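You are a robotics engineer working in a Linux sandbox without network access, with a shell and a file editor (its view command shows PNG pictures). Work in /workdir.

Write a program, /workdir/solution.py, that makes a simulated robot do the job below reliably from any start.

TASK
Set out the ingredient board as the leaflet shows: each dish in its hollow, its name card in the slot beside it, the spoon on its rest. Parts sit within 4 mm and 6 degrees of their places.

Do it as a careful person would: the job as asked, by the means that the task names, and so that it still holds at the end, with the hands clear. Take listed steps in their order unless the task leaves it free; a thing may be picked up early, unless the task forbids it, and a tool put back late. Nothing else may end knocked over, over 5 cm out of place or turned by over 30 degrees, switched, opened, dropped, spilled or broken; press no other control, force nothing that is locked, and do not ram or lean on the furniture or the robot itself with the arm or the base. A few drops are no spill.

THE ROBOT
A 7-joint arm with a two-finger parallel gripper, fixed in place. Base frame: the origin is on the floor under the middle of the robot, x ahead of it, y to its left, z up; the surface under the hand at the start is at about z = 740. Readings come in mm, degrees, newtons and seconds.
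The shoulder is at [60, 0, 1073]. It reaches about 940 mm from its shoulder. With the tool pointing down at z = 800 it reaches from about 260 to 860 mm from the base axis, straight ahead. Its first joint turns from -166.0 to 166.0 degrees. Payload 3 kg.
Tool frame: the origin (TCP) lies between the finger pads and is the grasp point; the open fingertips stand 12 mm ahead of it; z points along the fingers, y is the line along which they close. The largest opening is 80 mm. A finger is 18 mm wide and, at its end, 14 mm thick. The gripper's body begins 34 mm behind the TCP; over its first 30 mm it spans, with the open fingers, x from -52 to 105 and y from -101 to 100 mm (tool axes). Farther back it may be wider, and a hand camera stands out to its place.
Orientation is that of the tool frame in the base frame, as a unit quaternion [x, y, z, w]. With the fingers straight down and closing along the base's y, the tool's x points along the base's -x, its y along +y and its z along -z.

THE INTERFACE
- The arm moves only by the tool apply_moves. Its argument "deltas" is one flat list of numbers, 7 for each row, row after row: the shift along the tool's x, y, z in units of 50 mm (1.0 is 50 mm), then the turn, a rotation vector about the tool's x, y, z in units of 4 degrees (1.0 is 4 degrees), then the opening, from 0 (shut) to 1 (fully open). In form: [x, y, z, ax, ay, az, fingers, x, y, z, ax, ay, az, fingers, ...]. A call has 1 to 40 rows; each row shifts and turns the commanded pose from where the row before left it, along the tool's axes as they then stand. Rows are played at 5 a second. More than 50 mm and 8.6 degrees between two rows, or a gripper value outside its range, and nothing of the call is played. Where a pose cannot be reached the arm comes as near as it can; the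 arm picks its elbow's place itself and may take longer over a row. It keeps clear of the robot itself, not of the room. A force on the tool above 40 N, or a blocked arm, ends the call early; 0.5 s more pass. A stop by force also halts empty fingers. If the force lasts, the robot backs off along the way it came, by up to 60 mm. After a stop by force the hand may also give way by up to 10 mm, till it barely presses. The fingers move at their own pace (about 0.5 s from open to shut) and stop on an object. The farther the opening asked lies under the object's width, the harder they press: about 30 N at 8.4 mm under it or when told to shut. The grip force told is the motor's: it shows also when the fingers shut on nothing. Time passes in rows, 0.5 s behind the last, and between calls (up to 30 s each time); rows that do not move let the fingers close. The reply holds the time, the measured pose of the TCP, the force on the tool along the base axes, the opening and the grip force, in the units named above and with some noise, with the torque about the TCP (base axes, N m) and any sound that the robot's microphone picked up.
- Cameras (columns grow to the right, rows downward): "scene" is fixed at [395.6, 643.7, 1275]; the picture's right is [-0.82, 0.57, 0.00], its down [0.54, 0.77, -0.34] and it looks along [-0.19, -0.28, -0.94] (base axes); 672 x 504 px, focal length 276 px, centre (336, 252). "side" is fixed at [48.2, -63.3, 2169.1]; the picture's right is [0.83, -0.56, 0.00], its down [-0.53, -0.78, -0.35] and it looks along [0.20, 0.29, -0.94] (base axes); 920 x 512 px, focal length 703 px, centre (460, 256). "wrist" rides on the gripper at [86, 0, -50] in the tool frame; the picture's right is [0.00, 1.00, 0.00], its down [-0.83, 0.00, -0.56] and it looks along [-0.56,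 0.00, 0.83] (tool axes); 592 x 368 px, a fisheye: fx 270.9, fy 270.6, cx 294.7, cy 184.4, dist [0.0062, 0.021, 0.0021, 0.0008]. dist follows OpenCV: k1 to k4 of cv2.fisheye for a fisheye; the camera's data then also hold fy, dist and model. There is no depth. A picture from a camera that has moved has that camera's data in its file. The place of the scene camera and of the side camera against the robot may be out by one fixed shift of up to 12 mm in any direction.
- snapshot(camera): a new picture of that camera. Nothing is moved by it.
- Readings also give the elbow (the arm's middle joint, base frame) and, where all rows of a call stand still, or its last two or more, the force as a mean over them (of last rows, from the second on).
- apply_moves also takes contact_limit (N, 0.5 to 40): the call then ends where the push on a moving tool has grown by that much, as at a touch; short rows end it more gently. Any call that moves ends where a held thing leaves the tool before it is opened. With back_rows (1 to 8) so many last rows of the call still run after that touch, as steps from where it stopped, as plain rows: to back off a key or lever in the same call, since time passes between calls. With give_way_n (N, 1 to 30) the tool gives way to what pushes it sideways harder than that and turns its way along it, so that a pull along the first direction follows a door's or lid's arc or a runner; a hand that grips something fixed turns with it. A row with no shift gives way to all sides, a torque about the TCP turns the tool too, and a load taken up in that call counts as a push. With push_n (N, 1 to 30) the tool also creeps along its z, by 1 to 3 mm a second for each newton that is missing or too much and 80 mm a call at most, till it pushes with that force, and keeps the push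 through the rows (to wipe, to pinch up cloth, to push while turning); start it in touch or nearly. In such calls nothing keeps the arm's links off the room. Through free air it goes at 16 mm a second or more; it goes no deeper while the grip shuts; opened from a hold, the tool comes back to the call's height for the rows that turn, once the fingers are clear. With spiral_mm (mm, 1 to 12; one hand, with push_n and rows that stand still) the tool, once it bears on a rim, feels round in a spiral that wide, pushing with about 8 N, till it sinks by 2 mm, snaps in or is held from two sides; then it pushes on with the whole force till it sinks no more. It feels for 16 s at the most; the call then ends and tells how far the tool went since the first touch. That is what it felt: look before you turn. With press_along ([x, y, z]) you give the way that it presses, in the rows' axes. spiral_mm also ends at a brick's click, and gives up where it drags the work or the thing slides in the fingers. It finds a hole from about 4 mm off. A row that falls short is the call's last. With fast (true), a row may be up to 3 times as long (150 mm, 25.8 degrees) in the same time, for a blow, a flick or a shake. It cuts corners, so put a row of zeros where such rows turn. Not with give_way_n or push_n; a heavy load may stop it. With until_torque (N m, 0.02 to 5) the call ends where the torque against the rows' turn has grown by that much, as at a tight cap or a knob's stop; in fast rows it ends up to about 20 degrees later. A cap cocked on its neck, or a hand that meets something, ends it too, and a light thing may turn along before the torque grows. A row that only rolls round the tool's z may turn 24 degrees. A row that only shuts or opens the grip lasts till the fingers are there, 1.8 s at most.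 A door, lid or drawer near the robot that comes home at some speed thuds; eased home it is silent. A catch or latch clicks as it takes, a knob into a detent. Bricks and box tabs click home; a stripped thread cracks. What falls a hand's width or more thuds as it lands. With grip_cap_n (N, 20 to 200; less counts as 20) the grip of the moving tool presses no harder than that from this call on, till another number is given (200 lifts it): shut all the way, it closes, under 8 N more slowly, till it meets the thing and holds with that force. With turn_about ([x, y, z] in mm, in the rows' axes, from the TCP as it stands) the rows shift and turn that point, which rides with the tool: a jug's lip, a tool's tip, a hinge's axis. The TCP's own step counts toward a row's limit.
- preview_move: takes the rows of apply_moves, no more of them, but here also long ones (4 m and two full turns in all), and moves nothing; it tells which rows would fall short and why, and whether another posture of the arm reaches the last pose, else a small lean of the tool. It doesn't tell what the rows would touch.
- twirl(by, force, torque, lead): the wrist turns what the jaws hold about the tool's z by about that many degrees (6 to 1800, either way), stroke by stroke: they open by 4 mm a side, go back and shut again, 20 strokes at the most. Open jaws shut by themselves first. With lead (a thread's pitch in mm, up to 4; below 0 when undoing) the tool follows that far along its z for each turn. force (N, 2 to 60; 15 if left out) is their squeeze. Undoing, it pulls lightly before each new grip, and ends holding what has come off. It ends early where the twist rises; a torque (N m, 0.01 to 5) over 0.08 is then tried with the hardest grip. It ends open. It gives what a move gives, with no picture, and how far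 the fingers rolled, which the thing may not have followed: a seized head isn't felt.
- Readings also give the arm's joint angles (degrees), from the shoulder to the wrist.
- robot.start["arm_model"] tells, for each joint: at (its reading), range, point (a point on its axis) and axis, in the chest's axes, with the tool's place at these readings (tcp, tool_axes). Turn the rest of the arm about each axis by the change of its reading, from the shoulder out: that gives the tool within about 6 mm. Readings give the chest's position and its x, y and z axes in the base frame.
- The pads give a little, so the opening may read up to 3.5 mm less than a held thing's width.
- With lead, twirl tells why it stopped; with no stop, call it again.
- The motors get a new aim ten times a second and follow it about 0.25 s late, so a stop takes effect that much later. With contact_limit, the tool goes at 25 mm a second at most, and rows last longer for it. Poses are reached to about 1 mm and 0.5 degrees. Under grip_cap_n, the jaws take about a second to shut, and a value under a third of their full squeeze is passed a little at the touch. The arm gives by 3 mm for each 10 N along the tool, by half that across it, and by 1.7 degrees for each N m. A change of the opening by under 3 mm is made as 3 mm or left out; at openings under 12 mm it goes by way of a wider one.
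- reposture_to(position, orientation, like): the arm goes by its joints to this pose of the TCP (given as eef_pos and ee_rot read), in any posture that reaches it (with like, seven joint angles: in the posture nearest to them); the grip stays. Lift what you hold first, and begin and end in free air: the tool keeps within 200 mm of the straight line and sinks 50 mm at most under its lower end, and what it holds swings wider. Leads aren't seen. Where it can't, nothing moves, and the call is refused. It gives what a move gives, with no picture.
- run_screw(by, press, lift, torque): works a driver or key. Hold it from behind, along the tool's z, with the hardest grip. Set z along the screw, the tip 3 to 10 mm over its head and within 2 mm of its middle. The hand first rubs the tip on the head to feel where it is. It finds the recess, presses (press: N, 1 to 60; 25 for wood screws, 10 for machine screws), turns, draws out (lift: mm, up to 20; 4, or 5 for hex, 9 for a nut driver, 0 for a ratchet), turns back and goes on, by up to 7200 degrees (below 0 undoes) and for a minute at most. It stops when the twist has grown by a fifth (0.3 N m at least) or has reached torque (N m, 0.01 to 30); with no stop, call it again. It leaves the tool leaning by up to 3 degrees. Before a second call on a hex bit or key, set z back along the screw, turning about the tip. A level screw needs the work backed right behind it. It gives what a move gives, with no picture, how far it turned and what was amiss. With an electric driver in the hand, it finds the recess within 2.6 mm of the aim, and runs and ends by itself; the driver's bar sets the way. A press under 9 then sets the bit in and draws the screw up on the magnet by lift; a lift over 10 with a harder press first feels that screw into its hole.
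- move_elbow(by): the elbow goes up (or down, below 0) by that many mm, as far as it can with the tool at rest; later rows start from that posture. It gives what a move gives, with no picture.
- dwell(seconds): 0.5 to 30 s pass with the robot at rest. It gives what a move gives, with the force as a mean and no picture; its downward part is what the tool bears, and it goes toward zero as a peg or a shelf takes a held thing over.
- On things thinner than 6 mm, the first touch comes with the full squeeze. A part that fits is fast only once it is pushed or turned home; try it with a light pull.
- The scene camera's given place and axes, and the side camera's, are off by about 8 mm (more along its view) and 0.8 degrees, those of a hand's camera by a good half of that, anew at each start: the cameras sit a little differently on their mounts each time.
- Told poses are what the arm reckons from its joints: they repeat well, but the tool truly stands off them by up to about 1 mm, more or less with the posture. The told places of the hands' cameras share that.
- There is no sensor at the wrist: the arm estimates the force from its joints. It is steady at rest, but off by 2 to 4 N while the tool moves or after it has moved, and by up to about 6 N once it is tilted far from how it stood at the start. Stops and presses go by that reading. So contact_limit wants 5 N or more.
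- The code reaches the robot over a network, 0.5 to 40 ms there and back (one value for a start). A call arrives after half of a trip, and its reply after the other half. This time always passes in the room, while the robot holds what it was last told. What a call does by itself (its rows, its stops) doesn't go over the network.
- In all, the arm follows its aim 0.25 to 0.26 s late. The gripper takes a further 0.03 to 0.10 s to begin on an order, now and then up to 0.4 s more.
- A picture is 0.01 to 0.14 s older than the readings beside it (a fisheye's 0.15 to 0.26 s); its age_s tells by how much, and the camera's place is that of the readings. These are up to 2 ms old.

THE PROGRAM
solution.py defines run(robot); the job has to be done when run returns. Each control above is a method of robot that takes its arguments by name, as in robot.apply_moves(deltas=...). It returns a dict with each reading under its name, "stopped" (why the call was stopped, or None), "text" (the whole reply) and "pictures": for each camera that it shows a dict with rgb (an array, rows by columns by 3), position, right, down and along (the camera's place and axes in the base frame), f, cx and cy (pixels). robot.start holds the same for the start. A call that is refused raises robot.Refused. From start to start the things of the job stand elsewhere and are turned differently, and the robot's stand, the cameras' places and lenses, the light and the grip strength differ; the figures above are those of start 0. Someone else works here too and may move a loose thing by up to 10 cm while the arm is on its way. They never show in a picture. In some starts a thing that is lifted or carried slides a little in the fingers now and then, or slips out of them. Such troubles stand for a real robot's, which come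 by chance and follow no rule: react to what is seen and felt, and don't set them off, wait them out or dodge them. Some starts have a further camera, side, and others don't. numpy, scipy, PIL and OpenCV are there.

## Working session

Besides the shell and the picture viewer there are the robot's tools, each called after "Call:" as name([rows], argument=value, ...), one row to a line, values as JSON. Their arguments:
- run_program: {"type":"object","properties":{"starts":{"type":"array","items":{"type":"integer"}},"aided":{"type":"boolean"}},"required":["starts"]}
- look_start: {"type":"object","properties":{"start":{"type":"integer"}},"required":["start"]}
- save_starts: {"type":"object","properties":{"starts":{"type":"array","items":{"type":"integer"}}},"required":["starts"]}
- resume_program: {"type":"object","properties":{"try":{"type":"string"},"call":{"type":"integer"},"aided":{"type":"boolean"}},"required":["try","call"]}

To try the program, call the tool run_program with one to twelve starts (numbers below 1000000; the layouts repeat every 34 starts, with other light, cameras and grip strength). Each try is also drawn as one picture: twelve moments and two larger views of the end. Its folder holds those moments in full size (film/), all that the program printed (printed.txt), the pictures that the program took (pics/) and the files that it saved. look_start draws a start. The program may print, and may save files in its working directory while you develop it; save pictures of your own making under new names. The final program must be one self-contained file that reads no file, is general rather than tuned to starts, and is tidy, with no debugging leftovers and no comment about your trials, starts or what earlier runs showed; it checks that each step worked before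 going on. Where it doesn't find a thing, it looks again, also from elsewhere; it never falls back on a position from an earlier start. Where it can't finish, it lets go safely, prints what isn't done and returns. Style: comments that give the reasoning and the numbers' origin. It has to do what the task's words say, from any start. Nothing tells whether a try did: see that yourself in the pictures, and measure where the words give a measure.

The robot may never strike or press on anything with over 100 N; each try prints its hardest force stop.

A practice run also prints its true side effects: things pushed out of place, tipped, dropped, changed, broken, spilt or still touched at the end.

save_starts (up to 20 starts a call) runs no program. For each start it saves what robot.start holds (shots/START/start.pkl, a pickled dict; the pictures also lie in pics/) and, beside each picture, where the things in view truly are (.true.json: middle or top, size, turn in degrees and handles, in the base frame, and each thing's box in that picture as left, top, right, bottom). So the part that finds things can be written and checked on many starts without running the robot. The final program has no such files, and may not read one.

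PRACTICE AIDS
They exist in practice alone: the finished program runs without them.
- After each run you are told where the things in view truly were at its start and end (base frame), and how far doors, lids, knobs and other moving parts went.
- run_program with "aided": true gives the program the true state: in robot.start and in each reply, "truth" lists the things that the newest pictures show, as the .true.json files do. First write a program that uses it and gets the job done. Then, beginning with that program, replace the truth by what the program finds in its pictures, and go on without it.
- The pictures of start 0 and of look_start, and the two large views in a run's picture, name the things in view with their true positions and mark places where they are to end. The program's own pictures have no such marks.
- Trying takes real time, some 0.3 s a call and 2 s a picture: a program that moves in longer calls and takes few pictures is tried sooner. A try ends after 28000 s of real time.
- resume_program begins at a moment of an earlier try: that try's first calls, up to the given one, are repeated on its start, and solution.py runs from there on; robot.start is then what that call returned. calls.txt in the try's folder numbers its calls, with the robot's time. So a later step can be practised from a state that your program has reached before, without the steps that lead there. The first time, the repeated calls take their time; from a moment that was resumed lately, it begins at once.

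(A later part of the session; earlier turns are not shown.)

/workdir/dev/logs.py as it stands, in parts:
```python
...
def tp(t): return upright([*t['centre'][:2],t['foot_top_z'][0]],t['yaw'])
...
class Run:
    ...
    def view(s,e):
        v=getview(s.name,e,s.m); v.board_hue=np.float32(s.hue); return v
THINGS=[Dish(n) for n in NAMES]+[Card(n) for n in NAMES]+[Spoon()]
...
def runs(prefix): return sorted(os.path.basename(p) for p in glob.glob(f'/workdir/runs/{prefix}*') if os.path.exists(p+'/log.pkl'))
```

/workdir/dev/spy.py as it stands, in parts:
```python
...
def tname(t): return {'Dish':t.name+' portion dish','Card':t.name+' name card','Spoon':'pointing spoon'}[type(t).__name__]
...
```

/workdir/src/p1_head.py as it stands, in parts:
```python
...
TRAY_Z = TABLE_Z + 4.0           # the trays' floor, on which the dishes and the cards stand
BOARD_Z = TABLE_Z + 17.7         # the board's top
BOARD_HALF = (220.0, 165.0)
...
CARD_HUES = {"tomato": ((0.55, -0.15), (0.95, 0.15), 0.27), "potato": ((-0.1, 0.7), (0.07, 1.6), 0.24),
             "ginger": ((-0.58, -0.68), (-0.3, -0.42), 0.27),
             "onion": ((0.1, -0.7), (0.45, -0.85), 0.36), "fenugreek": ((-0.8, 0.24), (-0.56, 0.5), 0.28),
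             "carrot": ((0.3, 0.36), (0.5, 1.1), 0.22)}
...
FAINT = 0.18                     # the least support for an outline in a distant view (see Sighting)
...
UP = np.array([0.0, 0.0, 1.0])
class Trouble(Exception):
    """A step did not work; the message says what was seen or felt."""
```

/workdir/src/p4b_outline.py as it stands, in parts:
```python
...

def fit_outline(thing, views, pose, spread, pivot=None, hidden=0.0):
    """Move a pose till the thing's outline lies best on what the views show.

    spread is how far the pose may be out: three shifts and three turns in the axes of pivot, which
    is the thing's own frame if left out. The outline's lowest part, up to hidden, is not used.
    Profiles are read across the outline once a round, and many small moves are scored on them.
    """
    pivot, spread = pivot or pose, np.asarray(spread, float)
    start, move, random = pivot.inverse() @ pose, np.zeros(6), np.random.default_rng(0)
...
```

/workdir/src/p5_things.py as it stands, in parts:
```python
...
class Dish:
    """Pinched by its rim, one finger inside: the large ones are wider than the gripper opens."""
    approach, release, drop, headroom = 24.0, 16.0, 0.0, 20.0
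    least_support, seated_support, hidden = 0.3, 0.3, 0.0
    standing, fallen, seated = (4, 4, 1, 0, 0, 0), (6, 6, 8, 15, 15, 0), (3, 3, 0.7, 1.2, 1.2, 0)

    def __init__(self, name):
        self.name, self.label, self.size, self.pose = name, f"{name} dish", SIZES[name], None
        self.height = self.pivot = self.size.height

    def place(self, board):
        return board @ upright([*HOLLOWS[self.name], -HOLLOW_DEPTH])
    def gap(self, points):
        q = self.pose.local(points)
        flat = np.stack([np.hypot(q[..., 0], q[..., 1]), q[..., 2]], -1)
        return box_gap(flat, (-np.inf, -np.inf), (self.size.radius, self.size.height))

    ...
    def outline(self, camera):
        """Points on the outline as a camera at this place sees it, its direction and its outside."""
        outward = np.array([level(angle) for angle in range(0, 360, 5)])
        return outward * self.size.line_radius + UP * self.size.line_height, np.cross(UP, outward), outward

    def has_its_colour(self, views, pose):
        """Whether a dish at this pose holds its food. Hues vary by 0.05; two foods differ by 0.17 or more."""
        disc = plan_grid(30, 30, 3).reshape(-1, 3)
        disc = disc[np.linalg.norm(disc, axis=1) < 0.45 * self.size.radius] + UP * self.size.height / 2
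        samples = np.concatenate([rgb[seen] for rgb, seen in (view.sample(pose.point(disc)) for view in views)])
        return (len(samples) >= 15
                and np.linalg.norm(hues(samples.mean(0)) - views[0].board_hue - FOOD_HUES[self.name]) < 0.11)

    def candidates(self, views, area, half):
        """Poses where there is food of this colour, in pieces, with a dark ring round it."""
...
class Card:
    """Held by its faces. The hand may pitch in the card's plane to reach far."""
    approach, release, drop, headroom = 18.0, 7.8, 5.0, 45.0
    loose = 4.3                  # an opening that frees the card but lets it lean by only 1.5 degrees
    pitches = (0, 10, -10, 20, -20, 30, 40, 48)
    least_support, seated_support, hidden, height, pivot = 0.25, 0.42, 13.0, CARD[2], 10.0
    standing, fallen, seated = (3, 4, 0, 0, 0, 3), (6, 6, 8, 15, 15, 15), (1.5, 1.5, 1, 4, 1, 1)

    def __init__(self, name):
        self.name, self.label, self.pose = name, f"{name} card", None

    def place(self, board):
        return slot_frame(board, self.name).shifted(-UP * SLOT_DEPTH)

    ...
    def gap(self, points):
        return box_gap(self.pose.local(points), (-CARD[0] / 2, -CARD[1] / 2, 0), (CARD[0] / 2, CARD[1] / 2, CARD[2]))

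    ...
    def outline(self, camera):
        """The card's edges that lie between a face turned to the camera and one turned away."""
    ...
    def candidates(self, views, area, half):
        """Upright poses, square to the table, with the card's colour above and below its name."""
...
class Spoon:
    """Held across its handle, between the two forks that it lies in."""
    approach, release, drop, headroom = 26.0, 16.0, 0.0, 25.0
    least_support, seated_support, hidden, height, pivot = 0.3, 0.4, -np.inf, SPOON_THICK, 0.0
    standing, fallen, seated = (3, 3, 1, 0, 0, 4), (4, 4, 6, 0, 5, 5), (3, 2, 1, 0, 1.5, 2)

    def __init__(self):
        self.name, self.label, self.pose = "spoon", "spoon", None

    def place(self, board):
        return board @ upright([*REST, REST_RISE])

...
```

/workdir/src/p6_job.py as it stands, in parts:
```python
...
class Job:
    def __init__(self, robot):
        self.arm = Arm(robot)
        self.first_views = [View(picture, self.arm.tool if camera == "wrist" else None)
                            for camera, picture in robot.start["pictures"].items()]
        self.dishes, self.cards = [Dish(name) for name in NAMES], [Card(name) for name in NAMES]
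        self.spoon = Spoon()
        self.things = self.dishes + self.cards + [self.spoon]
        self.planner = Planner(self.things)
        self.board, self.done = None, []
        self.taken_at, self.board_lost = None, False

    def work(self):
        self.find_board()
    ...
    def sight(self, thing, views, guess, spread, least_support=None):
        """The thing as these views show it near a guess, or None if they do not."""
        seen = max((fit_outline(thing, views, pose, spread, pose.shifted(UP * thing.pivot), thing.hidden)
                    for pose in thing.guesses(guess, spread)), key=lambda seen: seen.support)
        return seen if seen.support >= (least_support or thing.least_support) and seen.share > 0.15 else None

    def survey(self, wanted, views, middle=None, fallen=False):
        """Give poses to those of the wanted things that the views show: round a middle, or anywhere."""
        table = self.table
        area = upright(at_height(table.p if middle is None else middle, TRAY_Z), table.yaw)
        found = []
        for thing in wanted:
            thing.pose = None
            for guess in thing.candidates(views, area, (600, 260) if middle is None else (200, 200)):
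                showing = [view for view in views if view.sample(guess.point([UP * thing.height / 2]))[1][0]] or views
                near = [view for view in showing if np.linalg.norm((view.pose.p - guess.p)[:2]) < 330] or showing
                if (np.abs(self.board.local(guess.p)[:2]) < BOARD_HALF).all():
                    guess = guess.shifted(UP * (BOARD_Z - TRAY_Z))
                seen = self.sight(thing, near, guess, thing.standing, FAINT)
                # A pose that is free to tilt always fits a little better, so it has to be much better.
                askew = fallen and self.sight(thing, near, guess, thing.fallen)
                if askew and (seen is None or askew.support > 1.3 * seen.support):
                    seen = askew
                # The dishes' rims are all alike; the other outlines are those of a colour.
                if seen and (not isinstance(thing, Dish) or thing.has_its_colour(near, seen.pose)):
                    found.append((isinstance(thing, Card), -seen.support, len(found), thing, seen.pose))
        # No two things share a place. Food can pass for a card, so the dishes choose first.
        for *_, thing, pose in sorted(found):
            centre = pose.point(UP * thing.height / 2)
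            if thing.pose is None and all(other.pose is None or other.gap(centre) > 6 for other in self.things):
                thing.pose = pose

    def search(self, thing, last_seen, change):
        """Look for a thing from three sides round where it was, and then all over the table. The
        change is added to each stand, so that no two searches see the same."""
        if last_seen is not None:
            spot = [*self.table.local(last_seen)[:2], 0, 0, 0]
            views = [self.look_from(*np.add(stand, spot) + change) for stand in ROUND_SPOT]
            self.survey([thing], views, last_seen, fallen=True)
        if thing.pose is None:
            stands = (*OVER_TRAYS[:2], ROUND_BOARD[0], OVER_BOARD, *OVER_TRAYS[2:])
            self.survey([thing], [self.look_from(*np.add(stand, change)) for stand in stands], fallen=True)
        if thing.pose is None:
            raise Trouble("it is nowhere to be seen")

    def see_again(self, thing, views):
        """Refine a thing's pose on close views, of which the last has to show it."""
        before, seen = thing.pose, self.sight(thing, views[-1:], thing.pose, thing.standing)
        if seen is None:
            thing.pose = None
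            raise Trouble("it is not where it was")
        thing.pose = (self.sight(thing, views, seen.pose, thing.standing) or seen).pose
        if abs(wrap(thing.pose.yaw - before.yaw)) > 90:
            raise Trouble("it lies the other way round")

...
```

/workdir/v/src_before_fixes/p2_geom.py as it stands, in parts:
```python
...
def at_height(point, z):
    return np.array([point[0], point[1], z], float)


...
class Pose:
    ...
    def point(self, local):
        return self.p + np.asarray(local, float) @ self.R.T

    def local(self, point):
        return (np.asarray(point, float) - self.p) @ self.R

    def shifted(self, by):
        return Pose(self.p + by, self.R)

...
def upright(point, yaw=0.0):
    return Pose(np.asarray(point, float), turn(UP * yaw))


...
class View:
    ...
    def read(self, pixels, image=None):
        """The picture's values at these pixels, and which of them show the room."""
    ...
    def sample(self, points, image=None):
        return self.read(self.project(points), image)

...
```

View /workdir/v/s.png

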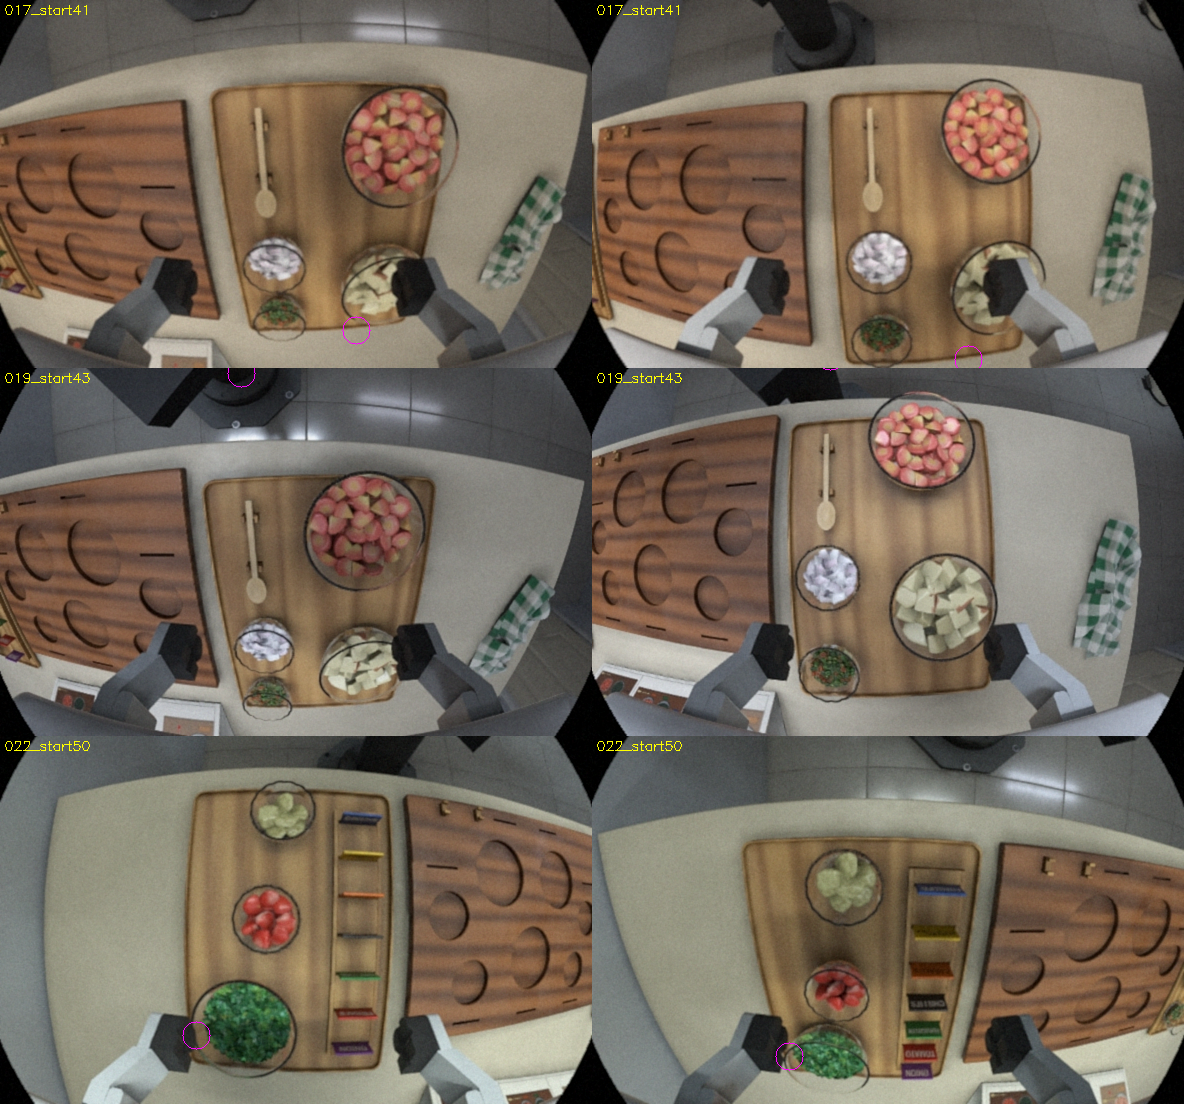

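```bash
cd /workdir && python - <<'EOF'
p='src/p5_things.py'; s=open(p).read()
s=s.replace("least_support, seated_support, hidden = 0.3, 0.3, 0.0","least_support, seated_support, hidden = 0.35, 0.3, 0.0")
s=s.replace("least_support, seated_support, hidden, height, pivot = 0.25, 0.42, 13.0","least_support, seated_support, hidden, height, pivot = 0.35, 0.42, 13.0")
s=s.replace("least_support, seated_support, hidden, height, pivot = 0.3, 0.4, -np.inf","least_support, seated_support, hidden, height, pivot = 0.38, 0.4, -np.inf")
open(p,'w').write(s)
p='src/p4b_outline.py'; s=open(p).read()
s=s.replace('''def fit_outline(thing''','''def in_full_view(thing, view, pose):
    return view.sample(pose.point(thing.outline(pose.local(view.pose.p))[0]))[1].mean() > 0.7


def fit_outline(thing''')
open(p,'w').write(s)
p='src/p6_job.py'; s=open(p).read()
old=s[s.index('    def survey(self'):s.index('    def search(self')]
new='''    def survey(self, wanted, views, middle=None, fallen=False):
        """Give poses to those of the wanted things that the views show: round a middle, or anywhere."""
        table = self.table
        area = upright(at_height(table.p if middle is None else middle, TRAY_Z), table.yaw)
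        found = []
        for thing in wanted:
            thing.pose = None
            # Food can pass for a card, and any dark card for the black one, so these choose later.
            rank = isinstance(thing, Card) * (1 if thing.name in CARD_HUES else 2)
            for guess in thing.candidates(views, area, (600, 260) if middle is None else (200, 200)):
                seen = self.examine(thing, views, guess, fallen)
                if seen:
                    found.append((rank, -seen.support * seen.share ** 0.5, len(found), thing, seen.pose))
        for *_, thing, pose in sorted(found):
            centre = pose.point(UP * thing.height / 2)
            if thing.pose is None and all(other.pose is None or other.gap(centre) > 6 for other in self.things):
                thing.pose = pose

    def examine(self, thing, views, guess, fallen):
        """The thing near a guess, as the distant views that show it best have it, or None."""
        if sum(other is thing and np.linalg.norm(spot - guess.p) < 15 for other, spot in self.not_there) > 1:
            return None
        if (np.abs(self.board.local(guess.p)[:2]) < BOARD_HALF).all():
            guess = guess.shifted(UP * (BOARD_Z - TRAY_Z))
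        views = [view for view in views if in_full_view(thing, view, guess)] or views
        views = [view for view in views if np.linalg.norm((view.pose.p - guess.p)[:2]) < 330] or views
        seen = self.sight(thing, views, guess, thing.standing, FAINT)
        # A pose that is free to tilt always fits a little better, so it has to be much better.
        askew = fallen and self.sight(thing, views, guess, thing.fallen)
        if askew and (seen is None or askew.support > 1.3 * seen.support):
            seen = askew
        # The dishes' rims are all alike; the other outlines are those of a colour.
        return seen if seen and (not isinstance(thing, Dish) or thing.has_its_colour(views, seen.pose)) else None

'''
s=s.replace(old,new)
s=s.replace('''        if seen is None:
            thing.pose = None
            raise Trouble("it is not where it was")''','''        if seen is None:
            thing.pose = None
            self.not_there.append((thing, before.p))
            raise Trouble("it is not where it was")''')
s=s.replace('''        self.taken_at, self.board_lost = None, False
''','''        self.taken_at, self.board_lost = None, False
        self.not_there = []          # (thing, spot) for each close look that did not bear out a distant one
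''')
open(p,'w').write(s)
EOF
grep -n "askew = fallen" -B3 -A3 src/p6_job.py | head -5; ./build.sh dev/spy.py; cd dev; cat > e3.py <<'EOF'
from logs import *
class J(Job):
    def __init__(s): s.not_there=[]
# replay the first survey, reporting weak true sightings and strong false ones
def one(run):
    R=Run(run); E=[e for e in R.snaps if e['tag']==''][1:5]; V=[R.view(e) for e in E]
    j=J(); j.board=R.B; j.things=THINGS; rec={}
    for t in THINGS: t.pose=None
    def ex(t,*a):
        s=Job.examine(j,t,*a)
        if s: rec.setdefault(t,[]).append(s)
        return s
    j.examine=ex; j.survey(THINGS,V); out=[]
    TT={t:tp(E[-1]['T'][tname(t)]) for t in THINGS}
    for t in THINGS:
        T=TT[t]; d=99 if t.pose is None else np.linalg.norm((t.pose.p-T.p)[:2])
        good=max([s.support*s.share**.5 for s in rec.get(t,[]) if np.linalg.norm((s.pose.p-T.p)[:2])<8]+[0]); bad=max([s.support*s.share**.5 for s in rec.get(t,[]) if min(np.linalg.norm((s.pose.p-q.p)[:2]) for q in TT.values())>=35]+[0])
        if good<0.25 or d>3.5 or bad>0.6*good: out.append(f'{t.label} {good:.2f} d{d:.1f} /{bad:.2f}')
    return f'{run} '+' | '.join(out)
if __name__=='__main__':
    from multiprocessing import Pool
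    with Pool(2) as p:
        for l in p.imap(one,[r for a in sys.argv[1:] for r in runs(a)]): print(l)
EOF
python e3.py 014 017 019 021 022 | grep /
```

```text
161-        views = [view for view in views if np.linalg.norm((view.pose.p - guess.p)[:2]) < 330] or views
162-        seen = self.sight(thing, views, guess, thing.standing, FAINT)
163-        # A pose that is free to tilt always fits a little better, so it has to be much better.
164:        askew = fallen and self.sight(thing, views, guess, thing.fallen)
165-        if askew and (seen is None or askew.support > 1.3 * seen.support):
1555 solution.py
014_start39 chilli card 0.42 d2.5 /0.26
014_start41 tomato card 0.23 d1.5 /0.00 | chilli card 0.41 d3.1 /0.26 | onion card 0.30 d4.9 /0.00 | fenugreek card 0.33 d3.9 /0.00 | spoon 0.40 d0.8 /0.28
017_start40 spoon 0.45 d0.5 /0.30
017_start41 tomato card 0.22 d1.5 /0.00 | onion card 0.30 d4.8 /0.00 | fenugreek card 0.33 d4.2 /0.00 | spoon 0.39 d0.7 /0.28
021_start4 tomato card 0.29 d3.5 /0.00 | chilli card 0.41 d1.3 /0.27
021_start46 spoon 0.40 d0.9 /0.32
022_start54 chilli card 0.38 d1.5 /0.23
022_start56 tomato card 0.32 d3.9 /0.00 | spoon 0.33 d1.0 /0.25
```

Call:
run_program(starts=[55,58,59,60,61,62,64,65,66,67], aided=true)

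```text
start 55: the program ran to its end; ended at 610 s after 437 calls; force stops 0; side effects: none; picture: runs/023_start55/film.png
truly, at the start (base frame, mm): ingredient board middle [512.0, 386.0, 756.0], turned -46.0 degrees; pointing spoon middle [246.0, 547.0, 754.0], turned 45.0 degrees; potato portion dish middle [287.0, 780.0, 771.0], turned -36.0 degrees; potato name card middle [675.0, 142.0, 765.0], turned -45.0 degrees; tomato portion dish middle [841.0, 60.0, 765.0], turned -57.0 degrees; tomato name card middle [805.0, 272.0, 765.0], turned -45.0 degrees; chilli portion dish middle [404.0, 707.0, 765.0], turned -45.0 degrees; chilli name card middle [740.0, 207.0, 765.0], turned -45.0 degrees; ginger portion dish middle [740.0, 26.0, 765.0], turned -45.0 degrees; ginger name card middle [643.0, 110.0, 765.0], turned -45.0 degrees; onion portion dish middle [326.0, 633.0, 765.0], turned -45.0 degrees; onion name card middle [838.0, 305.0, 765.0], turned -45.0 degrees; fenugreek portion dish middle [907.0, 193.0, 771.0], turned -45.0 degrees; fenugreek name card middle [773.0, 240.0, 765.0], turned -45.0 degrees; carrot portion dish middle [158.0, 643.0, 771.0], turned -45.0 degrees; carrot name card middle [708.0, 175.0, 765.0], turned -45.0 degrees
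truly, at the end (base frame, mm): ingredient board middle [512.0, 386.0, 756.0], turned -46.0 degrees; pointing spoon middle [512.0, 174.0, 768.0], turned -46.0 degrees; potato portion dish middle [555.0, 426.0, 775.0], turned -38.0 degrees; potato name card middle [617.0, 486.0, 769.0], turned -46.0 degrees; tomato portion dish middle [489.0, 536.0, 769.0], turned -58.0 degrees; tomato name card middle [531.0, 576.0, 769.0], turned -46.0 degrees; chilli portion dish middle [663.0, 356.0, 769.0], turned -6.0 degrees; chilli name card middle [704.0, 396.0, 769.0], turned -46.0 degrees; ginger portion dish middle [394.0, 501.0, 769.0], turned -46.0 degrees; ginger name card middle [344.0, 465.0, 769.0], turned 134.0 degrees; onion portion dish middle [624.0, 265.0, 769.0], turned -47.0 degrees; onion name card middle [585.0, 214.0, 769.0], turned 134.0 degrees; fenugreek portion dish middle [416.0, 390.0, 775.0], turned -44.0 degrees; fenugreek name card middle [369.0, 324.0, 769.0], turned -46.0 degrees; carrot portion dish middle [512.0, 291.0, 775.0], turned -28.0 degrees; carrot name card middle [442.0, 248.0, 769.0], turned -46.0 degrees
  ~~ slide 150 set_out/put/carry carrot dish [-45.0, 115.0, 53.0] tilt 8 w 0.0
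  stop 150 set_out/put/carry carrot dish stopped in row 5: the held thing left the tool; the commanded pose is now the measured one
carrot dish: a move was stopped: stopped in row 5: the held thing left the tool; the commanded pose is now the measured one
  >> 154 set_out/search carrot dish
  ~~ slide 320 set_out/put/carry ginger card [-0.0, -1.0, 3.0] tilt 0 w 2.3
  >> 322 set_out/put/insert/grip_afresh ginger card
  ~~ slide 355 set_out/put/carry carrot card [-1.0, 0.0, 4.0] tilt 0 w 2.3
  >> 357 set_out/put/insert/grip_afresh carrot card
The board is set out.
calls 437 clock 609.7

start 58: the program ran to its end; ended at 553 s after 395 calls; force stops 0; side effects: none; picture: runs/023_start58/film.png
truly, at the start (base frame, mm): ingredient board middle [480.0, 357.0, 756.0], turned -45.0 degrees; pointing spoon middle [216.0, 544.0, 754.0], turned 41.0 degrees; potato portion dish middle [240.0, 774.0, 771.0], turned 30.0 degrees; potato name card middle [640.0, 107.0, 765.0], turned -45.0 degrees; tomato portion dish middle [770.0, 87.0, 765.0], turned -124.0 degrees; tomato name card middle [770.0, 237.0, 765.0], turned -45.0 degrees; chilli portion dish middle [383.0, 695.0, 765.0], turned -49.0 degrees; chilli name card middle [705.0, 172.0, 765.0], turned -45.0 degrees; ginger portion dish middle [718.0, -33.0, 765.0], turned -137.0 degrees; ginger name card middle [607.0, 74.0, 765.0], turned -45.0 degrees; onion portion dish middle [301.0, 626.0, 765.0], turned -49.0 degrees; onion name card middle [803.0, 269.0, 765.0], turned -45.0 degrees; fenugreek portion dish middle [872.0, 158.0, 771.0], turned -45.0 degrees; fenugreek name card middle [738.0, 204.0, 765.0], turned -45.0 degrees; carrot portion dish middle [91.0, 641.0, 771.0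], turned -130.0 degrees; carrot name card middle [672.0, 139.0, 765.0], turned -45.0 degrees
truly, at the end (base frame, mm): ingredient board middle [480.0, 357.0, 756.0], turned -45.0 degrees; pointing spoon middle [486.0, 146.0, 768.0], turned -45.0 degrees; potato portion dish middle [522.0, 398.0, 775.0], turned 29.0 degrees; potato name card middle [583.0, 459.0, 769.0], turned -45.0 degrees; tomato portion dish middle [453.0, 507.0, 769.0], turned -124.0 degrees; tomato name card middle [495.0, 547.0, 769.0], turned -45.0 degrees; chilli portion dish middle [631.0, 329.0, 769.0], turned -17.0 degrees; chilli name card middle [672.0, 370.0, 769.0], turned -45.0 degrees; ginger portion dish middle [362.0, 470.0, 769.0], turned -137.0 degrees; ginger name card middle [309.0, 433.0, 769.0], turned -45.0 degrees; onion portion dish middle [596.0, 238.0, 769.0], turned -50.0 degrees; onion name card middle [557.0, 186.0, 769.0], turned -45.0 degrees; fenugreek portion dish middle [384.0, 358.0, 775.0], turned -46.0 degrees; fenugreek name card middle [339.0, 291.0, 769.0], turned -45.0 degrees; carrot portion dish middle [481.0, 260.0, 775.0], turned -132.0 degrees; carrot name card middle [413.0, 218.0, 769.0], turned -45.0 degrees
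The board is set out.
calls 395 clock 553.0

start 59: the program ran to its end; ended at 1025 s after 784 calls; force stops 0; side effects: none; picture: runs/023_start59/film.png
truly, at the start (base frame, mm): ingredient board middle [657.0, 24.0, 756.0], turned -92.0 degrees; pointing spoon middle [563.0, 328.0, 754.0], turned 1.0 degrees; potato portion dish middle [746.0, 461.0, 771.0], turned -89.0 degrees; potato name card middle [578.0, -277.0, 765.0], turned -90.0 degrees; tomato portion dish middle [651.0, -370.0, 765.0], turned -131.0 degrees; tomato name card middle [762.0, -277.0, 765.0], turned -90.0 degrees; chilli portion dish middle [788.0, 334.0, 765.0], turned -89.0 degrees; chilli name card middle [670.0, -277.0, 765.0], turned -90.0 degrees; ginger portion dish middle [519.0, -389.0, 765.0], turned -36.0 degrees; ginger name card middle [532.0, -277.0, 765.0], turned -90.0 degrees; onion portion dish middle [681.0, 335.0, 765.0], turned -89.0 degrees; onion name card middle [808.0, -277.0, 765.0], turned -90.0 degrees; fenugreek portion dish middle [778.0, -405.0, 771.0], turned -90.0 degrees; fenugreek name card middle [716.0, -277.0, 765.0], turned -90.0 degrees; carrot portion dish middle [540.0, 487.0, 771.0], turned -66.0 degrees; carrot name card middle [624.0, -277.0, 765.0], turned -90.0 degrees
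truly, at the end (base frame, mm): ingredient board middle [657.0, 24.0, 756.0], turned -92.0 degrees; pointing spoon middle [504.0, -122.0, 768.0], turned -92.0 degrees; potato portion dish middle [715.0, 22.0, 775.0], turned -84.0 degrees; potato name card middle [801.0, 20.0, 769.0], turned 88.0 degrees; tomato portion dish middle [748.0, 145.0, 769.0], turned -131.0 degrees; tomato name card middle [806.0, 144.0, 769.0], turned 88.0 degrees; chilli portion dish middle [739.0, -105.0, 769.0], turned -80.0 degrees; chilli name card middle [797.0, -106.0, 769.0], turned -92.0 degrees; ginger portion dish middle [660.0, 188.0, 769.0], turned -38.0 degrees; ginger name card middle [597.0, 201.0, 769.0], turned -92.0 degrees; onion portion dish middle [646.0, -141.0, 769.0], turned -96.0 degrees; onion name card middle [584.0, -148.0, 769.0], turned -92.0 degrees; fenugreek portion dish middle [771.0, -417.0, 774.0], turned -97.0 degrees; fenugreek name card middle [726.0, -254.0, 780.0], turned -86.0 degrees; carrot portion dish middle [587.0, -41.0, 775.0], turned -61.0 degrees; carrot name card middle [509.0, -21.0, 769.0], turned -92.0 degrees
0 tilt 41
fenugreek card: it is not where it was
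  !! 496 set_out/let_go fenugreek card | fenugreek portion dish [768.0, -337.0, 790.0] -94.0 -> [756.0, -337.0, 788.0] -100.0 tilt 34
  >> 496 set_out/search fenugreek card
  survey missed fenugreek card
  survey missed fenugreek card
fenugreek card: it is nowhere to be seen
  >> 524 set_out/search fenugreek card
  survey off fenugreek card [ 86.9 -59.7   9.9] 11 0
fenugreek card: it is out of reach
  >> 592 set_out/search fenugreek dish
  survey missed fenugreek dish
fenugreek dish: it is nowhere to be seen
  >> 610 set_out/search fenugreek dish
  survey missed fenugreek dish
  survey missed fenugreek dish
fenugreek dish: it is nowhere to be seen
  >> 637 set_out/search fenugreek dish
  survey missed fenugreek dish
  survey missed fenugreek dish
fenugreek dish: it is nowhere to be seen
  >> 664 set_out/search fenugreek dish
  survey missed fenugreek dish
  survey missed fenugreek dish
fenugreek dish: it is nowhere to be seen
  >> 691 set_out/search fenugreek dish
  survey missed fenugreek dish
  survey missed fenugreek dish
fenugreek dish: it is nowhere to be seen
tomato card: it is not where it was
  >> 726 set_out/search tomato card
  !! 744 set_out/take tomato card | fenugreek portion dish [756.0, -337.0, 788.0] -100.0 -> [759.0, -340.0, 777.0] -100.0 tilt 9
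  !! 745 set_out/take tomato card | fenugreek name card [713.0, -269.0, 765.0] -89.0 -> [718.0, -269.0, 765.0] -89.0 tilt 2
  !! 746 set_out/take tomato card | fenugreek portion dish [761.0, -341.0, 777.0] -100.0 -> [772.0, -427.0, 790.0] -97.0 tilt 21
  !! 746 set_out/take tomato card | fenugreek name card [718.0, -269.0, 765.0] -89.0 -> [722.0, -276.0, 855.0] -85.0 tilt 27
  !! 747 set_out/put/carry tomato card | fenugreek portion dish [772.0, -427.0, 790.0] -97.0 -> [771.0, -417.0, 774.0] -97.0 tilt 4
  !! 747 set_out/put/carry tomato card | fenugreek name card [722.0, -276.0, 855.0] -85.0 -> [726.0, -254.0, 780.0] -86.0 tilt 4
  >> 749 set_out/put/insert/grip_afresh tomato card
  !! 752 set_out/put/insert/grip_afresh tomato card | tomato name card [811.0, 139.0, 785.0] 88.0 -> [810.0, 142.0, 779.0] 88.0 tilt 3
  repost 772 [-44.3, 27.2, 53.1, 103.1, -20.7, 71.4, 18.2] [1.2, 17.8, 0.8, 103.7, 0.8, 68.5, 3.6]
fenugreek card: it is out of reach
fenugreek card: it is out of reach
fenugreek card: it is out of reach
fenugreek card: it is out of reach
fenugreek card: it is out of reach
Not in place: fenugreek dish, fenugreek card
calls 784 clock 1025.2

start 60: the program ran to its end; ended at 575 s after 405 calls; force stops 0; side effects: none; picture: runs/023_start60/film.png
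truly, at the start (base frame, mm): ingredient board middle [626.0, -122.0, 756.0], turned -89.0 degrees; pointing spoon middle [517.0, 186.0, 754.0], turned 0.0 degrees; potato portion dish middle [702.0, 316.0, 771.0], turned -90.0 degrees; potato name card middle [528.0, -427.0, 765.0], turned -90.0 degrees; tomato portion dish middle [590.0, -547.0, 765.0], turned 54.0 degrees; tomato name card middle [712.0, -427.0, 765.0], turned -90.0 degrees; chilli portion dish middle [742.0, 189.0, 765.0], turned -90.0 degrees; chilli name card middle [620.0, -427.0, 765.0], turned -90.0 degrees; ginger portion dish middle [469.0, -529.0, 765.0], turned 145.0 degrees; ginger name card middle [482.0, -427.0, 765.0], turned -90.0 degrees; onion portion dish middle [635.0, 191.0, 765.0], turned -90.0 degrees; onion name card middle [758.0, -427.0, 765.0], turned -90.0 degrees; fenugreek portion dish middle [728.0, -555.0, 771.0], turned -90.0 degrees; fenugreek name card middle [666.0, -427.0, 765.0], turned -90.0 degrees; carrot portion dish middle [503.0, 333.0, 771.0], turned -153.0 degrees; carrot name card middle [574.0, -427.0, 765.0], turned -90.0 degrees
truly, at the end (base frame, mm): ingredient board middle [626.0, -122.0, 756.0], turned -89.0 degrees; pointing spoon middle [485.0, -275.0, 768.0], turned -89.0 degrees; potato portion dish middle [687.0, -120.0, 775.0], turned -91.0 degrees; potato name card middle [772.0, -118.0, 769.0], turned -89.0 degrees; tomato portion dish middle [711.0, 6.0, 769.0], turned 53.0 degrees; tomato name card middle [769.0, 5.0, 769.0], turned -89.0 degrees; chilli portion dish middle [716.0, -246.0, 769.0], turned -90.0 degrees; chilli name card middle [774.0, -245.0, 769.0], turned -89.0 degrees; ginger portion dish middle [620.0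, 43.0, 769.0], turned 144.0 degrees; ginger name card middle [557.0, 51.0, 769.0], turned 91.0 degrees; onion portion dish middle [624.0, -287.0, 769.0], turned -89.0 degrees; onion name card middle [564.0, -298.0, 769.0], turned 91.0 degrees; fenugreek portion dish middle [559.0, -56.0, 775.0], turned -93.0 degrees; fenugreek name card middle [480.0, -71.0, 769.0], turned -89.0 degrees; carrot portion dish middle [563.0, -191.0, 775.0], turned -152.0 degrees; carrot name card middle [482.0, -175.0, 769.0], turned -89.0 degrees
  repost 397 [-127.3, -44.1, 101.6, 105.7, 39.6, 78.5, -39.4] [-17.6, 14.6, 6.7, 108.4, -4.0, 66.8, -10.0]
  >> 398 review/inspect chilli dish
  >> 402 review/inspect onion dish
The board is set out.
calls 405 clock 575.4

start 61: the program ran to its end; ended at 571 s after 406 calls; force stops 0; side effects: none; picture: runs/023_start61/film.png
truly, at the start (base frame, mm): ingredient board middle [440.0, 328.0, 756.0], turned -49.0 degrees; pointing spoon middle [169.0, 497.0, 754.0], turned 46.0 degrees; potato portion dish middle [167.0, 707.0, 771.0], turned -43.0 degrees; potato name card middle [605.0, 71.0, 765.0], turned -45.0 degrees; tomato portion dish middle [729.0, 50.0, 765.0], turned -47.0 degrees; tomato name card middle [735.0, 202.0, 765.0], turned -45.0 degrees; chilli portion dish middle [324.0, 661.0, 765.0], turned -44.0 degrees; chilli name card middle [670.0, 136.0, 765.0], turned -45.0 degrees; ginger portion dish middle [681.0, -66.0, 765.0], turned -136.0 degrees; ginger name card middle [572.0, 39.0, 765.0], turned -45.0 degrees; onion portion dish middle [248.0, 585.0, 765.0], turned -44.0 degrees; onion name card middle [767.0, 234.0, 765.0], turned -45.0 degrees; fenugreek portion dish middle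 [837.0, 122.0, 771.0], turned -45.0 degrees; fenugreek name card middle [702.0, 169.0, 765.0], turned -45.0 degrees; carrot portion dish middle [43.0, 578.0, 771.0], turned -96.0 degrees; carrot name card middle [637.0, 104.0, 765.0], turned -45.0 degrees
truly, at the end (base frame, mm): ingredient board middle [440.0, 328.0, 756.0], turned -49.0 degrees; pointing spoon middle [430.0, 119.0, 768.0], turned -49.0 degrees; potato portion dish middle [487.0, 368.0, 775.0], turned -45.0 degrees; potato name card middle [550.0, 423.0, 769.0], turned -49.0 degrees; tomato portion dish middle [425.0, 479.0, 769.0], turned -50.0 degrees; tomato name card middle [468.0, 518.0, 769.0], turned 131.0 degrees; chilli portion dish middle [589.0, 290.0, 769.0], turned -85.0 degrees; chilli name card middle [632.0, 329.0, 769.0], turned -49.0 degrees; ginger portion dish middle [332.0, 450.0, 769.0], turned -136.0 degrees; ginger name card middle [277.0, 417.0, 769.0], turned -49.0 degrees; onion portion dish middle [546.0, 200.0, 769.0], turned -45.0 degrees; onion name card middle [505.0, 153.0, 769.0], turned -49.0 degrees; fenugreek portion dish middle [346.0, 337.0, 775.0], turned -25.0 degrees; fenugreek name card middle [295.0, 275.0, 769.0], turned 131.0 degrees; carrot portion dish middle [437.0, 232.0, 775.0], turned -97.0 degrees; carrot name card middle [363.0, 195.0, 769.0], turned -49.0 degrees
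  repost 312 [-6.3, 3.6, 47.4, 124.7, -2.7, 63.1, 2.0] [45.4, 2.5, -4.8, 124.7, 0.6, 62.8, -0.7]
  ~~ slide 349 set_out/take carrot card [-3.0, 0.0, 6.0] tilt 10 w 2.3
  >> 352 set_out/put/insert/grip_afresh carrot card
The board is set out.
calls 406 clock 571.2

start 62: the program ran to its end; ended at 573 s after 404 calls; force stops 0; side effects: none; picture: runs/023_start62/film.png
truly, at the start (base frame, mm): ingredient board middle [541.0, 431.0, 756.0], turned -44.0 degrees; pointing spoon middle [246.0, 560.0, 754.0], turned 45.0 degrees; potato portion dish middle [273.0, 815.0, 771.0], turned 124.0 degrees; potato name card middle [675.0, 142.0, 765.0], turned -45.0 degrees; tomato portion dish middle [817.0, 103.0, 765.0], turned -45.0 degrees; tomato name card middle [805.0, 272.0, 765.0], turned -45.0 degrees; chilli portion dish middle [403.0, 721.0, 765.0], turned -45.0 degrees; chilli name card middle [740.0, 207.0, 765.0], turned -45.0 degrees; ginger portion dish middle [733.0, 54.0, 765.0], turned -128.0 degrees; ginger name card middle [643.0, 110.0, 765.0], turned -45.0 degrees; onion portion dish middle [326.0, 647.0, 765.0], turned -45.0 degrees; onion name card middle [838.0, 305.0, 765.0], turned -45.0 degrees; fenugreek portion dish middle [907.0, 193.0, 771.0], turned -45.0 degrees; fenugreek name card middle [773.0, 240.0, 765.0], turned -45.0 degrees; carrot portion dish middle [135.0, 618.0, 771.0], turned -107.0 degrees; carrot name card middle [708.0, 175.0, 765.0], turned -45.0 degrees
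truly, at the end (base frame, mm): ingredient board middle [541.0, 431.0, 756.0], turned -44.0 degrees; pointing spoon middle [548.0, 220.0, 768.0], turned -44.0 degrees; potato portion dish middle [583.0, 475.0, 775.0], turned 122.0 degrees; potato name card middle [640.0, 536.0, 769.0], turned -44.0 degrees; tomato portion dish middle [511.0, 581.0, 769.0], turned -48.0 degrees; tomato name card middle [553.0, 621.0, 769.0], turned 136.0 degrees; chilli portion dish middle [691.0, 406.0, 769.0], turned -45.0 degrees; chilli name card middle [732.0, 448.0, 769.0], turned -44.0 degrees; ginger portion dish middle [420.0, 542.0, 769.0], turned -130.0 degrees; ginger name card middle [370.0, 504.0, 769.0], turned 136.0 degrees; onion portion dish middle [657.0, 314.0, 769.0], turned -45.0 degrees; onion name card middle [621.0, 262.0, 769.0], turned 136.0 degrees; fenugreek portion dish middle [446.0, 432.0, 775.0], turned -45.0 degrees; fenugreek name card middle [400.0, 363.0, 769.0], turned -44.0 degrees; carrot portion dish middle [545.0, 336.0, 775.0], turned -108.0 degrees; carrot name card middle [476.0, 290.0, 769.0], turned -44.0 degrees
  >> 324 set_out/put/insert/grip_afresh carrot card
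The board is set out.
calls 404 clock 572.6

start 64: the program ran to its end; ended at 584 s after 427 calls; force stops 0; side effects: none; picture: runs/023_start64/film.png
truly, at the start (base frame, mm): ingredient board middle [474.0, 361.0, 756.0], turned -43.0 degrees; pointing spoon middle [153.0, 495.0, 754.0], turned 41.0 degrees; potato portion dish middle [182.0, 724.0, 771.0], turned -49.0 degrees; potato name card middle [606.0, 86.0, 765.0], turned -45.0 degrees; tomato portion dish middle [747.0, 46.0, 765.0], turned -45.0 degrees; tomato name card middle [736.0, 216.0, 765.0], turned -45.0 degrees; chilli portion dish middle [319.0, 646.0, 765.0], turned -49.0 degrees; chilli name card middle [671.0, 151.0, 765.0], turned -45.0 degrees; ginger portion dish middle [654.0, -14.0, 765.0], turned 17.0 degrees; ginger name card middle [573.0, 54.0, 765.0], turned -45.0 degrees; onion portion dish middle [238.0, 577.0, 765.0], turned -49.0 degrees; onion name card middle [769.0, 249.0, 765.0], turned -45.0 degrees; fenugreek portion dish middle [838.0, 137.0, 771.0], turned -45.0 degrees; fenugreek name card middle [704.0, 184.0, 765.0], turned -45.0 degrees; carrot portion dish middle [70.0, 570.0, 771.0], turned 135.0 degrees; carrot name card middle [638.0, 119.0, 765.0], turned -45.0 degrees
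truly, at the end (base frame, mm): ingredient board middle [474.0, 361.0, 756.0], turned -43.0 degrees; pointing spoon middle [483.0, 153.0, 768.0], turned -43.0 degrees; potato portion dish middle [515.0, 406.0, 775.0], turned -38.0 degrees; potato name card middle [573.0, 467.0, 769.0], turned -43.0 degrees; tomato portion dish middle [442.0, 512.0, 769.0], turned -47.0 degrees; tomato name card middle [482.0, 553.0, 769.0], turned -43.0 degrees; chilli portion dish middle [624.0, 338.0, 769.0], turned -18.0 degrees; chilli name card middle [665.0, 381.0, 769.0], turned -43.0 degrees; ginger portion dish middle [352.0, 472.0, 769.0], turned 14.0 degrees; ginger name card middle [302.0, 432.0, 769.0], turned -43.0 degrees; onion portion dish middle [591.0, 248.0, 769.0], turned -50.0 degrees; onion name card middle [556.0, 193.0, 769.0], turned -43.0 degrees; fenugreek portion dish middle [378.0, 362.0, 775.0], turned -45.0 degrees; fenugreek name card middle [334.0, 293.0, 769.0], turned -43.0 degrees; carrot portion dish middle [478.0, 267.0, 775.0], turned 136.0 degrees; carrot name card middle [410.0, 221.0, 769.0], turned -43.0 degrees
  ~~ slide 128 set_out/take potato dish [-1.0, 52.0, 61.0] tilt 10 w 0.0
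  stop 128 set_out/take potato dish stopped in row 8: the held thing left the tool; the commanded pose is now the measured one
potato dish: a move was stopped: stopped in row 8: the held thing left the tool; the commanded pose is now the measured one
  >> 132 set_out/search potato dish
  ~~ slide 293 set_out/put/carry onion card [-0.0, 0.0, 3.0] tilt 0 w 2.3
  >> 295 set_out/put/insert/grip_afresh onion card
The board is set out.
calls 427 clock 583.8

start 65: the program ran to its end; ended at 570 s after 404 calls; force stops 0; side effects: none; picture: runs/023_start65/film.png
truly, at the start (base frame, mm): ingredient board middle [466.0, 436.0, 756.0], turned -47.0 degrees; pointing spoon middle [170.0, 578.0, 754.0], turned 44.0 degrees; potato portion dish middle [214.0, 800.0, 771.0], turned -46.0 degrees; potato name card middle [615.0, 165.0, 765.0], turned -44.0 degrees; tomato portion dish middle [757.0, 128.0, 765.0], turned -44.0 degrees; tomato name card middle [743.0, 298.0, 765.0], turned -44.0 degrees; chilli portion dish middle [330.0, 736.0, 765.0], turned -46.0 degrees; chilli name card middle [679.0, 232.0, 765.0], turned -44.0 degrees; ginger portion dish middle [654.0, 59.0, 765.0], turned 13.0 degrees; ginger name card middle [583.0, 132.0, 765.0], turned -44.0 degrees; onion portion dish middle [252.0, 663.0, 765.0], turned -46.0 degrees; onion name card middle [775.0, 331.0, 765.0], turned -44.0 degrees; fenugreek portion dish middle [846.0, 220.0, 771.0], turned -44.0 degrees; fenugreek name card middle [711.0, 265.0, 765.0], turned -44.0 degrees; carrot portion dish middle [50.0, 652.0, 771.0], turned -50.0 degrees; carrot name card middle [647.0, 198.0, 765.0], turned -44.0 degrees
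truly, at the end (base frame, mm): ingredient board middle [466.0, 436.0, 756.0], turned -47.0 degrees; pointing spoon middle [461.0, 227.0, 768.0], turned -47.0 degrees; potato portion dish middle [509.0, 479.0, 775.0], turned -44.0 degrees; potato name card middle [573.0, 534.0, 769.0], turned -47.0 degrees; tomato portion dish middle [444.0, 587.0, 769.0], turned -44.0 degrees; tomato name card middle [486.0, 627.0, 769.0], turned -47.0 degrees; chilli portion dish middle [616.0, 404.0, 769.0], turned -38.0 degrees; chilli name card middle [658.0, 444.0, 769.0], turned -47.0 degrees; ginger portion dish middle [351.0, 555.0, 769.0], turned 14.0 degrees; ginger name card middle [299.0, 518.0, 769.0], turned -47.0 degrees; onion portion dish middle [576.0, 315.0, 769.0], turned -48.0 degrees; onion name card middle [537.0, 263.0, 769.0], turned -47.0 degrees; fenugreek portion dish middle [370.0, 443.0, 775.0], turned -43.0 degrees; fenugreek name card middle [322.0, 376.0, 769.0], turned -47.0 degrees; carrot portion dish middle [464.0, 342.0, 775.0], turned -48.0 degrees; carrot name card middle [394.0, 300.0, 769.0], turned -47.0 degrees
  ~~ slide 192 set_out/put/carry tomato card [0.0, 0.0, 6.0] tilt 0 w 2.2
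  ~~ slide 270 set_out/put/carry ginger card [-1.0, 0.0, 5.0] tilt 0 w 2.2
  >> 272 set_out/put/insert/grip_afresh ginger card
The board is set out.
calls 404 clock 569.6

start 66: the program ran to its end; ended at 625 s after 451 calls; force stops 0; side effects: none; picture: runs/023_start66/film.png
truly, at the start (base frame, mm): ingredient board middle [440.0, 338.0, 756.0], turned 133.0 degrees; pointing spoon middle [175.0, 489.0, 754.0], turned 45.0 degrees; potato portion dish middle [214.0, 712.0, 771.0], turned -45.0 degrees; potato name card middle [605.0, 71.0, 765.0], turned -45.0 degrees; tomato portion dish middle [746.0, 32.0, 765.0], turned -45.0 degrees; tomato name card middle [735.0, 202.0, 765.0], turned -45.0 degrees; chilli portion dish middle [332.0, 651.0, 765.0], turned -45.0 degrees; chilli name card middle [670.0, 136.0, 765.0], turned -45.0 degrees; ginger portion dish middle [708.0, -62.0, 765.0], turned -39.0 degrees; ginger name card middle [572.0, 39.0, 765.0], turned -45.0 degrees; onion portion dish middle [255.0, 576.0, 765.0], turned -45.0 degrees; onion name card middle [767.0, 234.0, 765.0], turned -45.0 degrees; fenugreek portion dish middle [837.0, 122.0, 771.0], turned -45.0 degrees; fenugreek name card middle [702.0, 169.0, 765.0], turned -45.0 degrees; carrot portion dish middle [59.0, 594.0, 771.0], turned 66.0 degrees; carrot name card middle [637.0, 104.0, 765.0], turned -45.0 degrees
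truly, at the end (base frame, mm): ingredient board middle [440.0, 338.0, 756.0], turned 133.0 degrees; pointing spoon middle [444.0, 549.0, 768.0], turned 133.0 degrees; potato portion dish middle [397.0, 297.0, 775.0], turned -33.0 degrees; potato name card middle [335.0, 238.0, 769.0], turned -47.0 degrees; tomato portion dish middle [462.0, 188.0, 769.0], turned -47.0 degrees; tomato name card middle [420.0, 146.0, 769.0], turned -47.0 degrees; chilli portion dish middle [292.0, 369.0, 769.0], turned -46.0 degrees; chilli name card middle [249.0, 329.0, 769.0], turned -47.0 degrees; ginger portion dish middle [555.0, 221.0, 769.0], turned -31.0 degrees; ginger name card middle [608.0, 255.0, 769.0], turned -47.0 degrees; onion portion dish middle [331.0, 461.0, 769.0], turned -48.0 degrees; onion name card middle [369.0, 511.0, 769.0], turned -47.0 degrees; fenugreek portion dish middle [537.0, 333.0, 775.0], turned -44.0 degrees; fenugreek name card middle [584.0, 397.0, 769.0], turned -47.0 degrees; carrot portion dish middle [441.0, 434.0, 775.0], turned 47.0 degrees; carrot name card middle [513.0, 475.0, 769.0], turned -47.0 degrees
  ~~ slide 44 set_out/take ginger dish [-1.0, 44.0, 70.0] tilt 0 w 0.0
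  stop 44 set_out/take ginger dish stopped in row 9: the held thing left the tool; the commanded pose is now the measured one
ginger dish: a move was stopped: stopped in row 9: the held thing left the tool; the commanded pose is now the measured one
  >> 48 set_out/search ginger dish
  >> 251 set_out/put/insert/grip_afresh carrot card
  ~~ slide 310 set_out/put/carry onion card [0.0, -1.0, 4.0] tilt 0 w 2.5
  >> 319 set_out/put/insert/grip_afresh onion card
  ~~ slide 329 set_out/put/insert onion card [0.0, -0.0, 5.0] tilt 0 w 2.5
The board is set out.
calls 451 clock 624.5

start 67: the program ran to its end; ended at 584 s after 406 calls; force stops 0; side effects: none; picture: runs/023_start67/film.png
truly, at the start (base frame, mm): ingredient board middle [443.0, 394.0, 756.0], turned -47.0 degrees; pointing spoon middle [174.0, 560.0, 754.0], turned 43.0 degrees; potato portion dish middle [221.0, 782.0, 771.0], turned -47.0 degrees; potato name card middle [605.0, 142.0, 765.0], turned -45.0 degrees; tomato portion dish middle [779.0, 74.0, 765.0], turned -153.0 degrees; tomato name card middle [735.0, 272.0, 765.0], turned -45.0 degrees; chilli portion dish middle [337.0, 716.0, 765.0], turned -47.0 degrees; chilli name card middle [670.0, 207.0, 765.0], turned -45.0 degrees; ginger portion dish middle [687.0, 5.0, 765.0], turned -133.0 degrees; ginger name card middle [572.0, 110.0, 765.0], turned -45.0 degrees; onion portion dish middle [257.0, 645.0, 765.0], turned -47.0 degrees; onion name card middle [767.0, 305.0, 765.0], turned -45.0 degrees; fenugreek portion dish middle [837.0, 193.0, 771.0], turned -45.0 degrees; fenugreek name card middle [702.0, 240.0, 765.0], turned -45.0 degrees; carrot portion dish middle [79.0, 607.0, 771.0], turned 138.0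 degrees; carrot name card middle [637.0, 175.0, 765.0], turned -45.0 degrees
truly, at the end (base frame, mm): ingredient board middle [443.0, 394.0, 756.0], turned -47.0 degrees; pointing spoon middle [436.0, 185.0, 768.0], turned -47.0 degrees; potato portion dish middle [487.0, 433.0, 775.0], turned -52.0 degrees; potato name card middle [550.0, 491.0, 769.0], turned -47.0 degrees; tomato portion dish middle [422.0, 546.0, 769.0], turned -151.0 degrees; tomato name card middle [466.0, 585.0, 769.0], turned -48.0 degrees; chilli portion dish middle [592.0, 360.0, 769.0], turned -17.0 degrees; chilli name card middle [635.0, 399.0, 769.0], turned -47.0 degrees; ginger portion dish middle [328.0, 513.0, 769.0], turned -131.0 degrees; ginger name card middle [276.0, 479.0, 769.0], turned -48.0 degrees; onion portion dish middle [552.0, 271.0, 769.0], turned -48.0 degrees; onion name card middle [513.0, 220.0, 769.0], turned -48.0 degrees; fenugreek portion dish middle [347.0, 399.0, 775.0], turned -45.0 degrees; fenugreek name card middle [299.0, 334.0, 769.0], turned -47.0 degrees; carrot portion dish middle [440.0, 299.0, 775.0], turned 138.0 degrees; carrot name card middle [369.0, 258.0, 769.0], turned 132.0 degrees
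  ~~ slide 217 set_out/take chilli card [-0.0, -0.0, 5.0] tilt 0 w 2.2
  >> 220 set_out/put/insert/grip_afresh chilli card
  ~~ slide 278 set_out/take ginger card [0.0, 1.0, 3.0] tilt 1 w 2.2
  repost 347 [-66.3, -32.6, 103.3, 113.1, 32.2, 73.1, -19.7] [54.4, 10.1, -9.1, 114.8, 2.7, 65.3, 1.3]
The board is set out.
calls 406 clock 583.9
```

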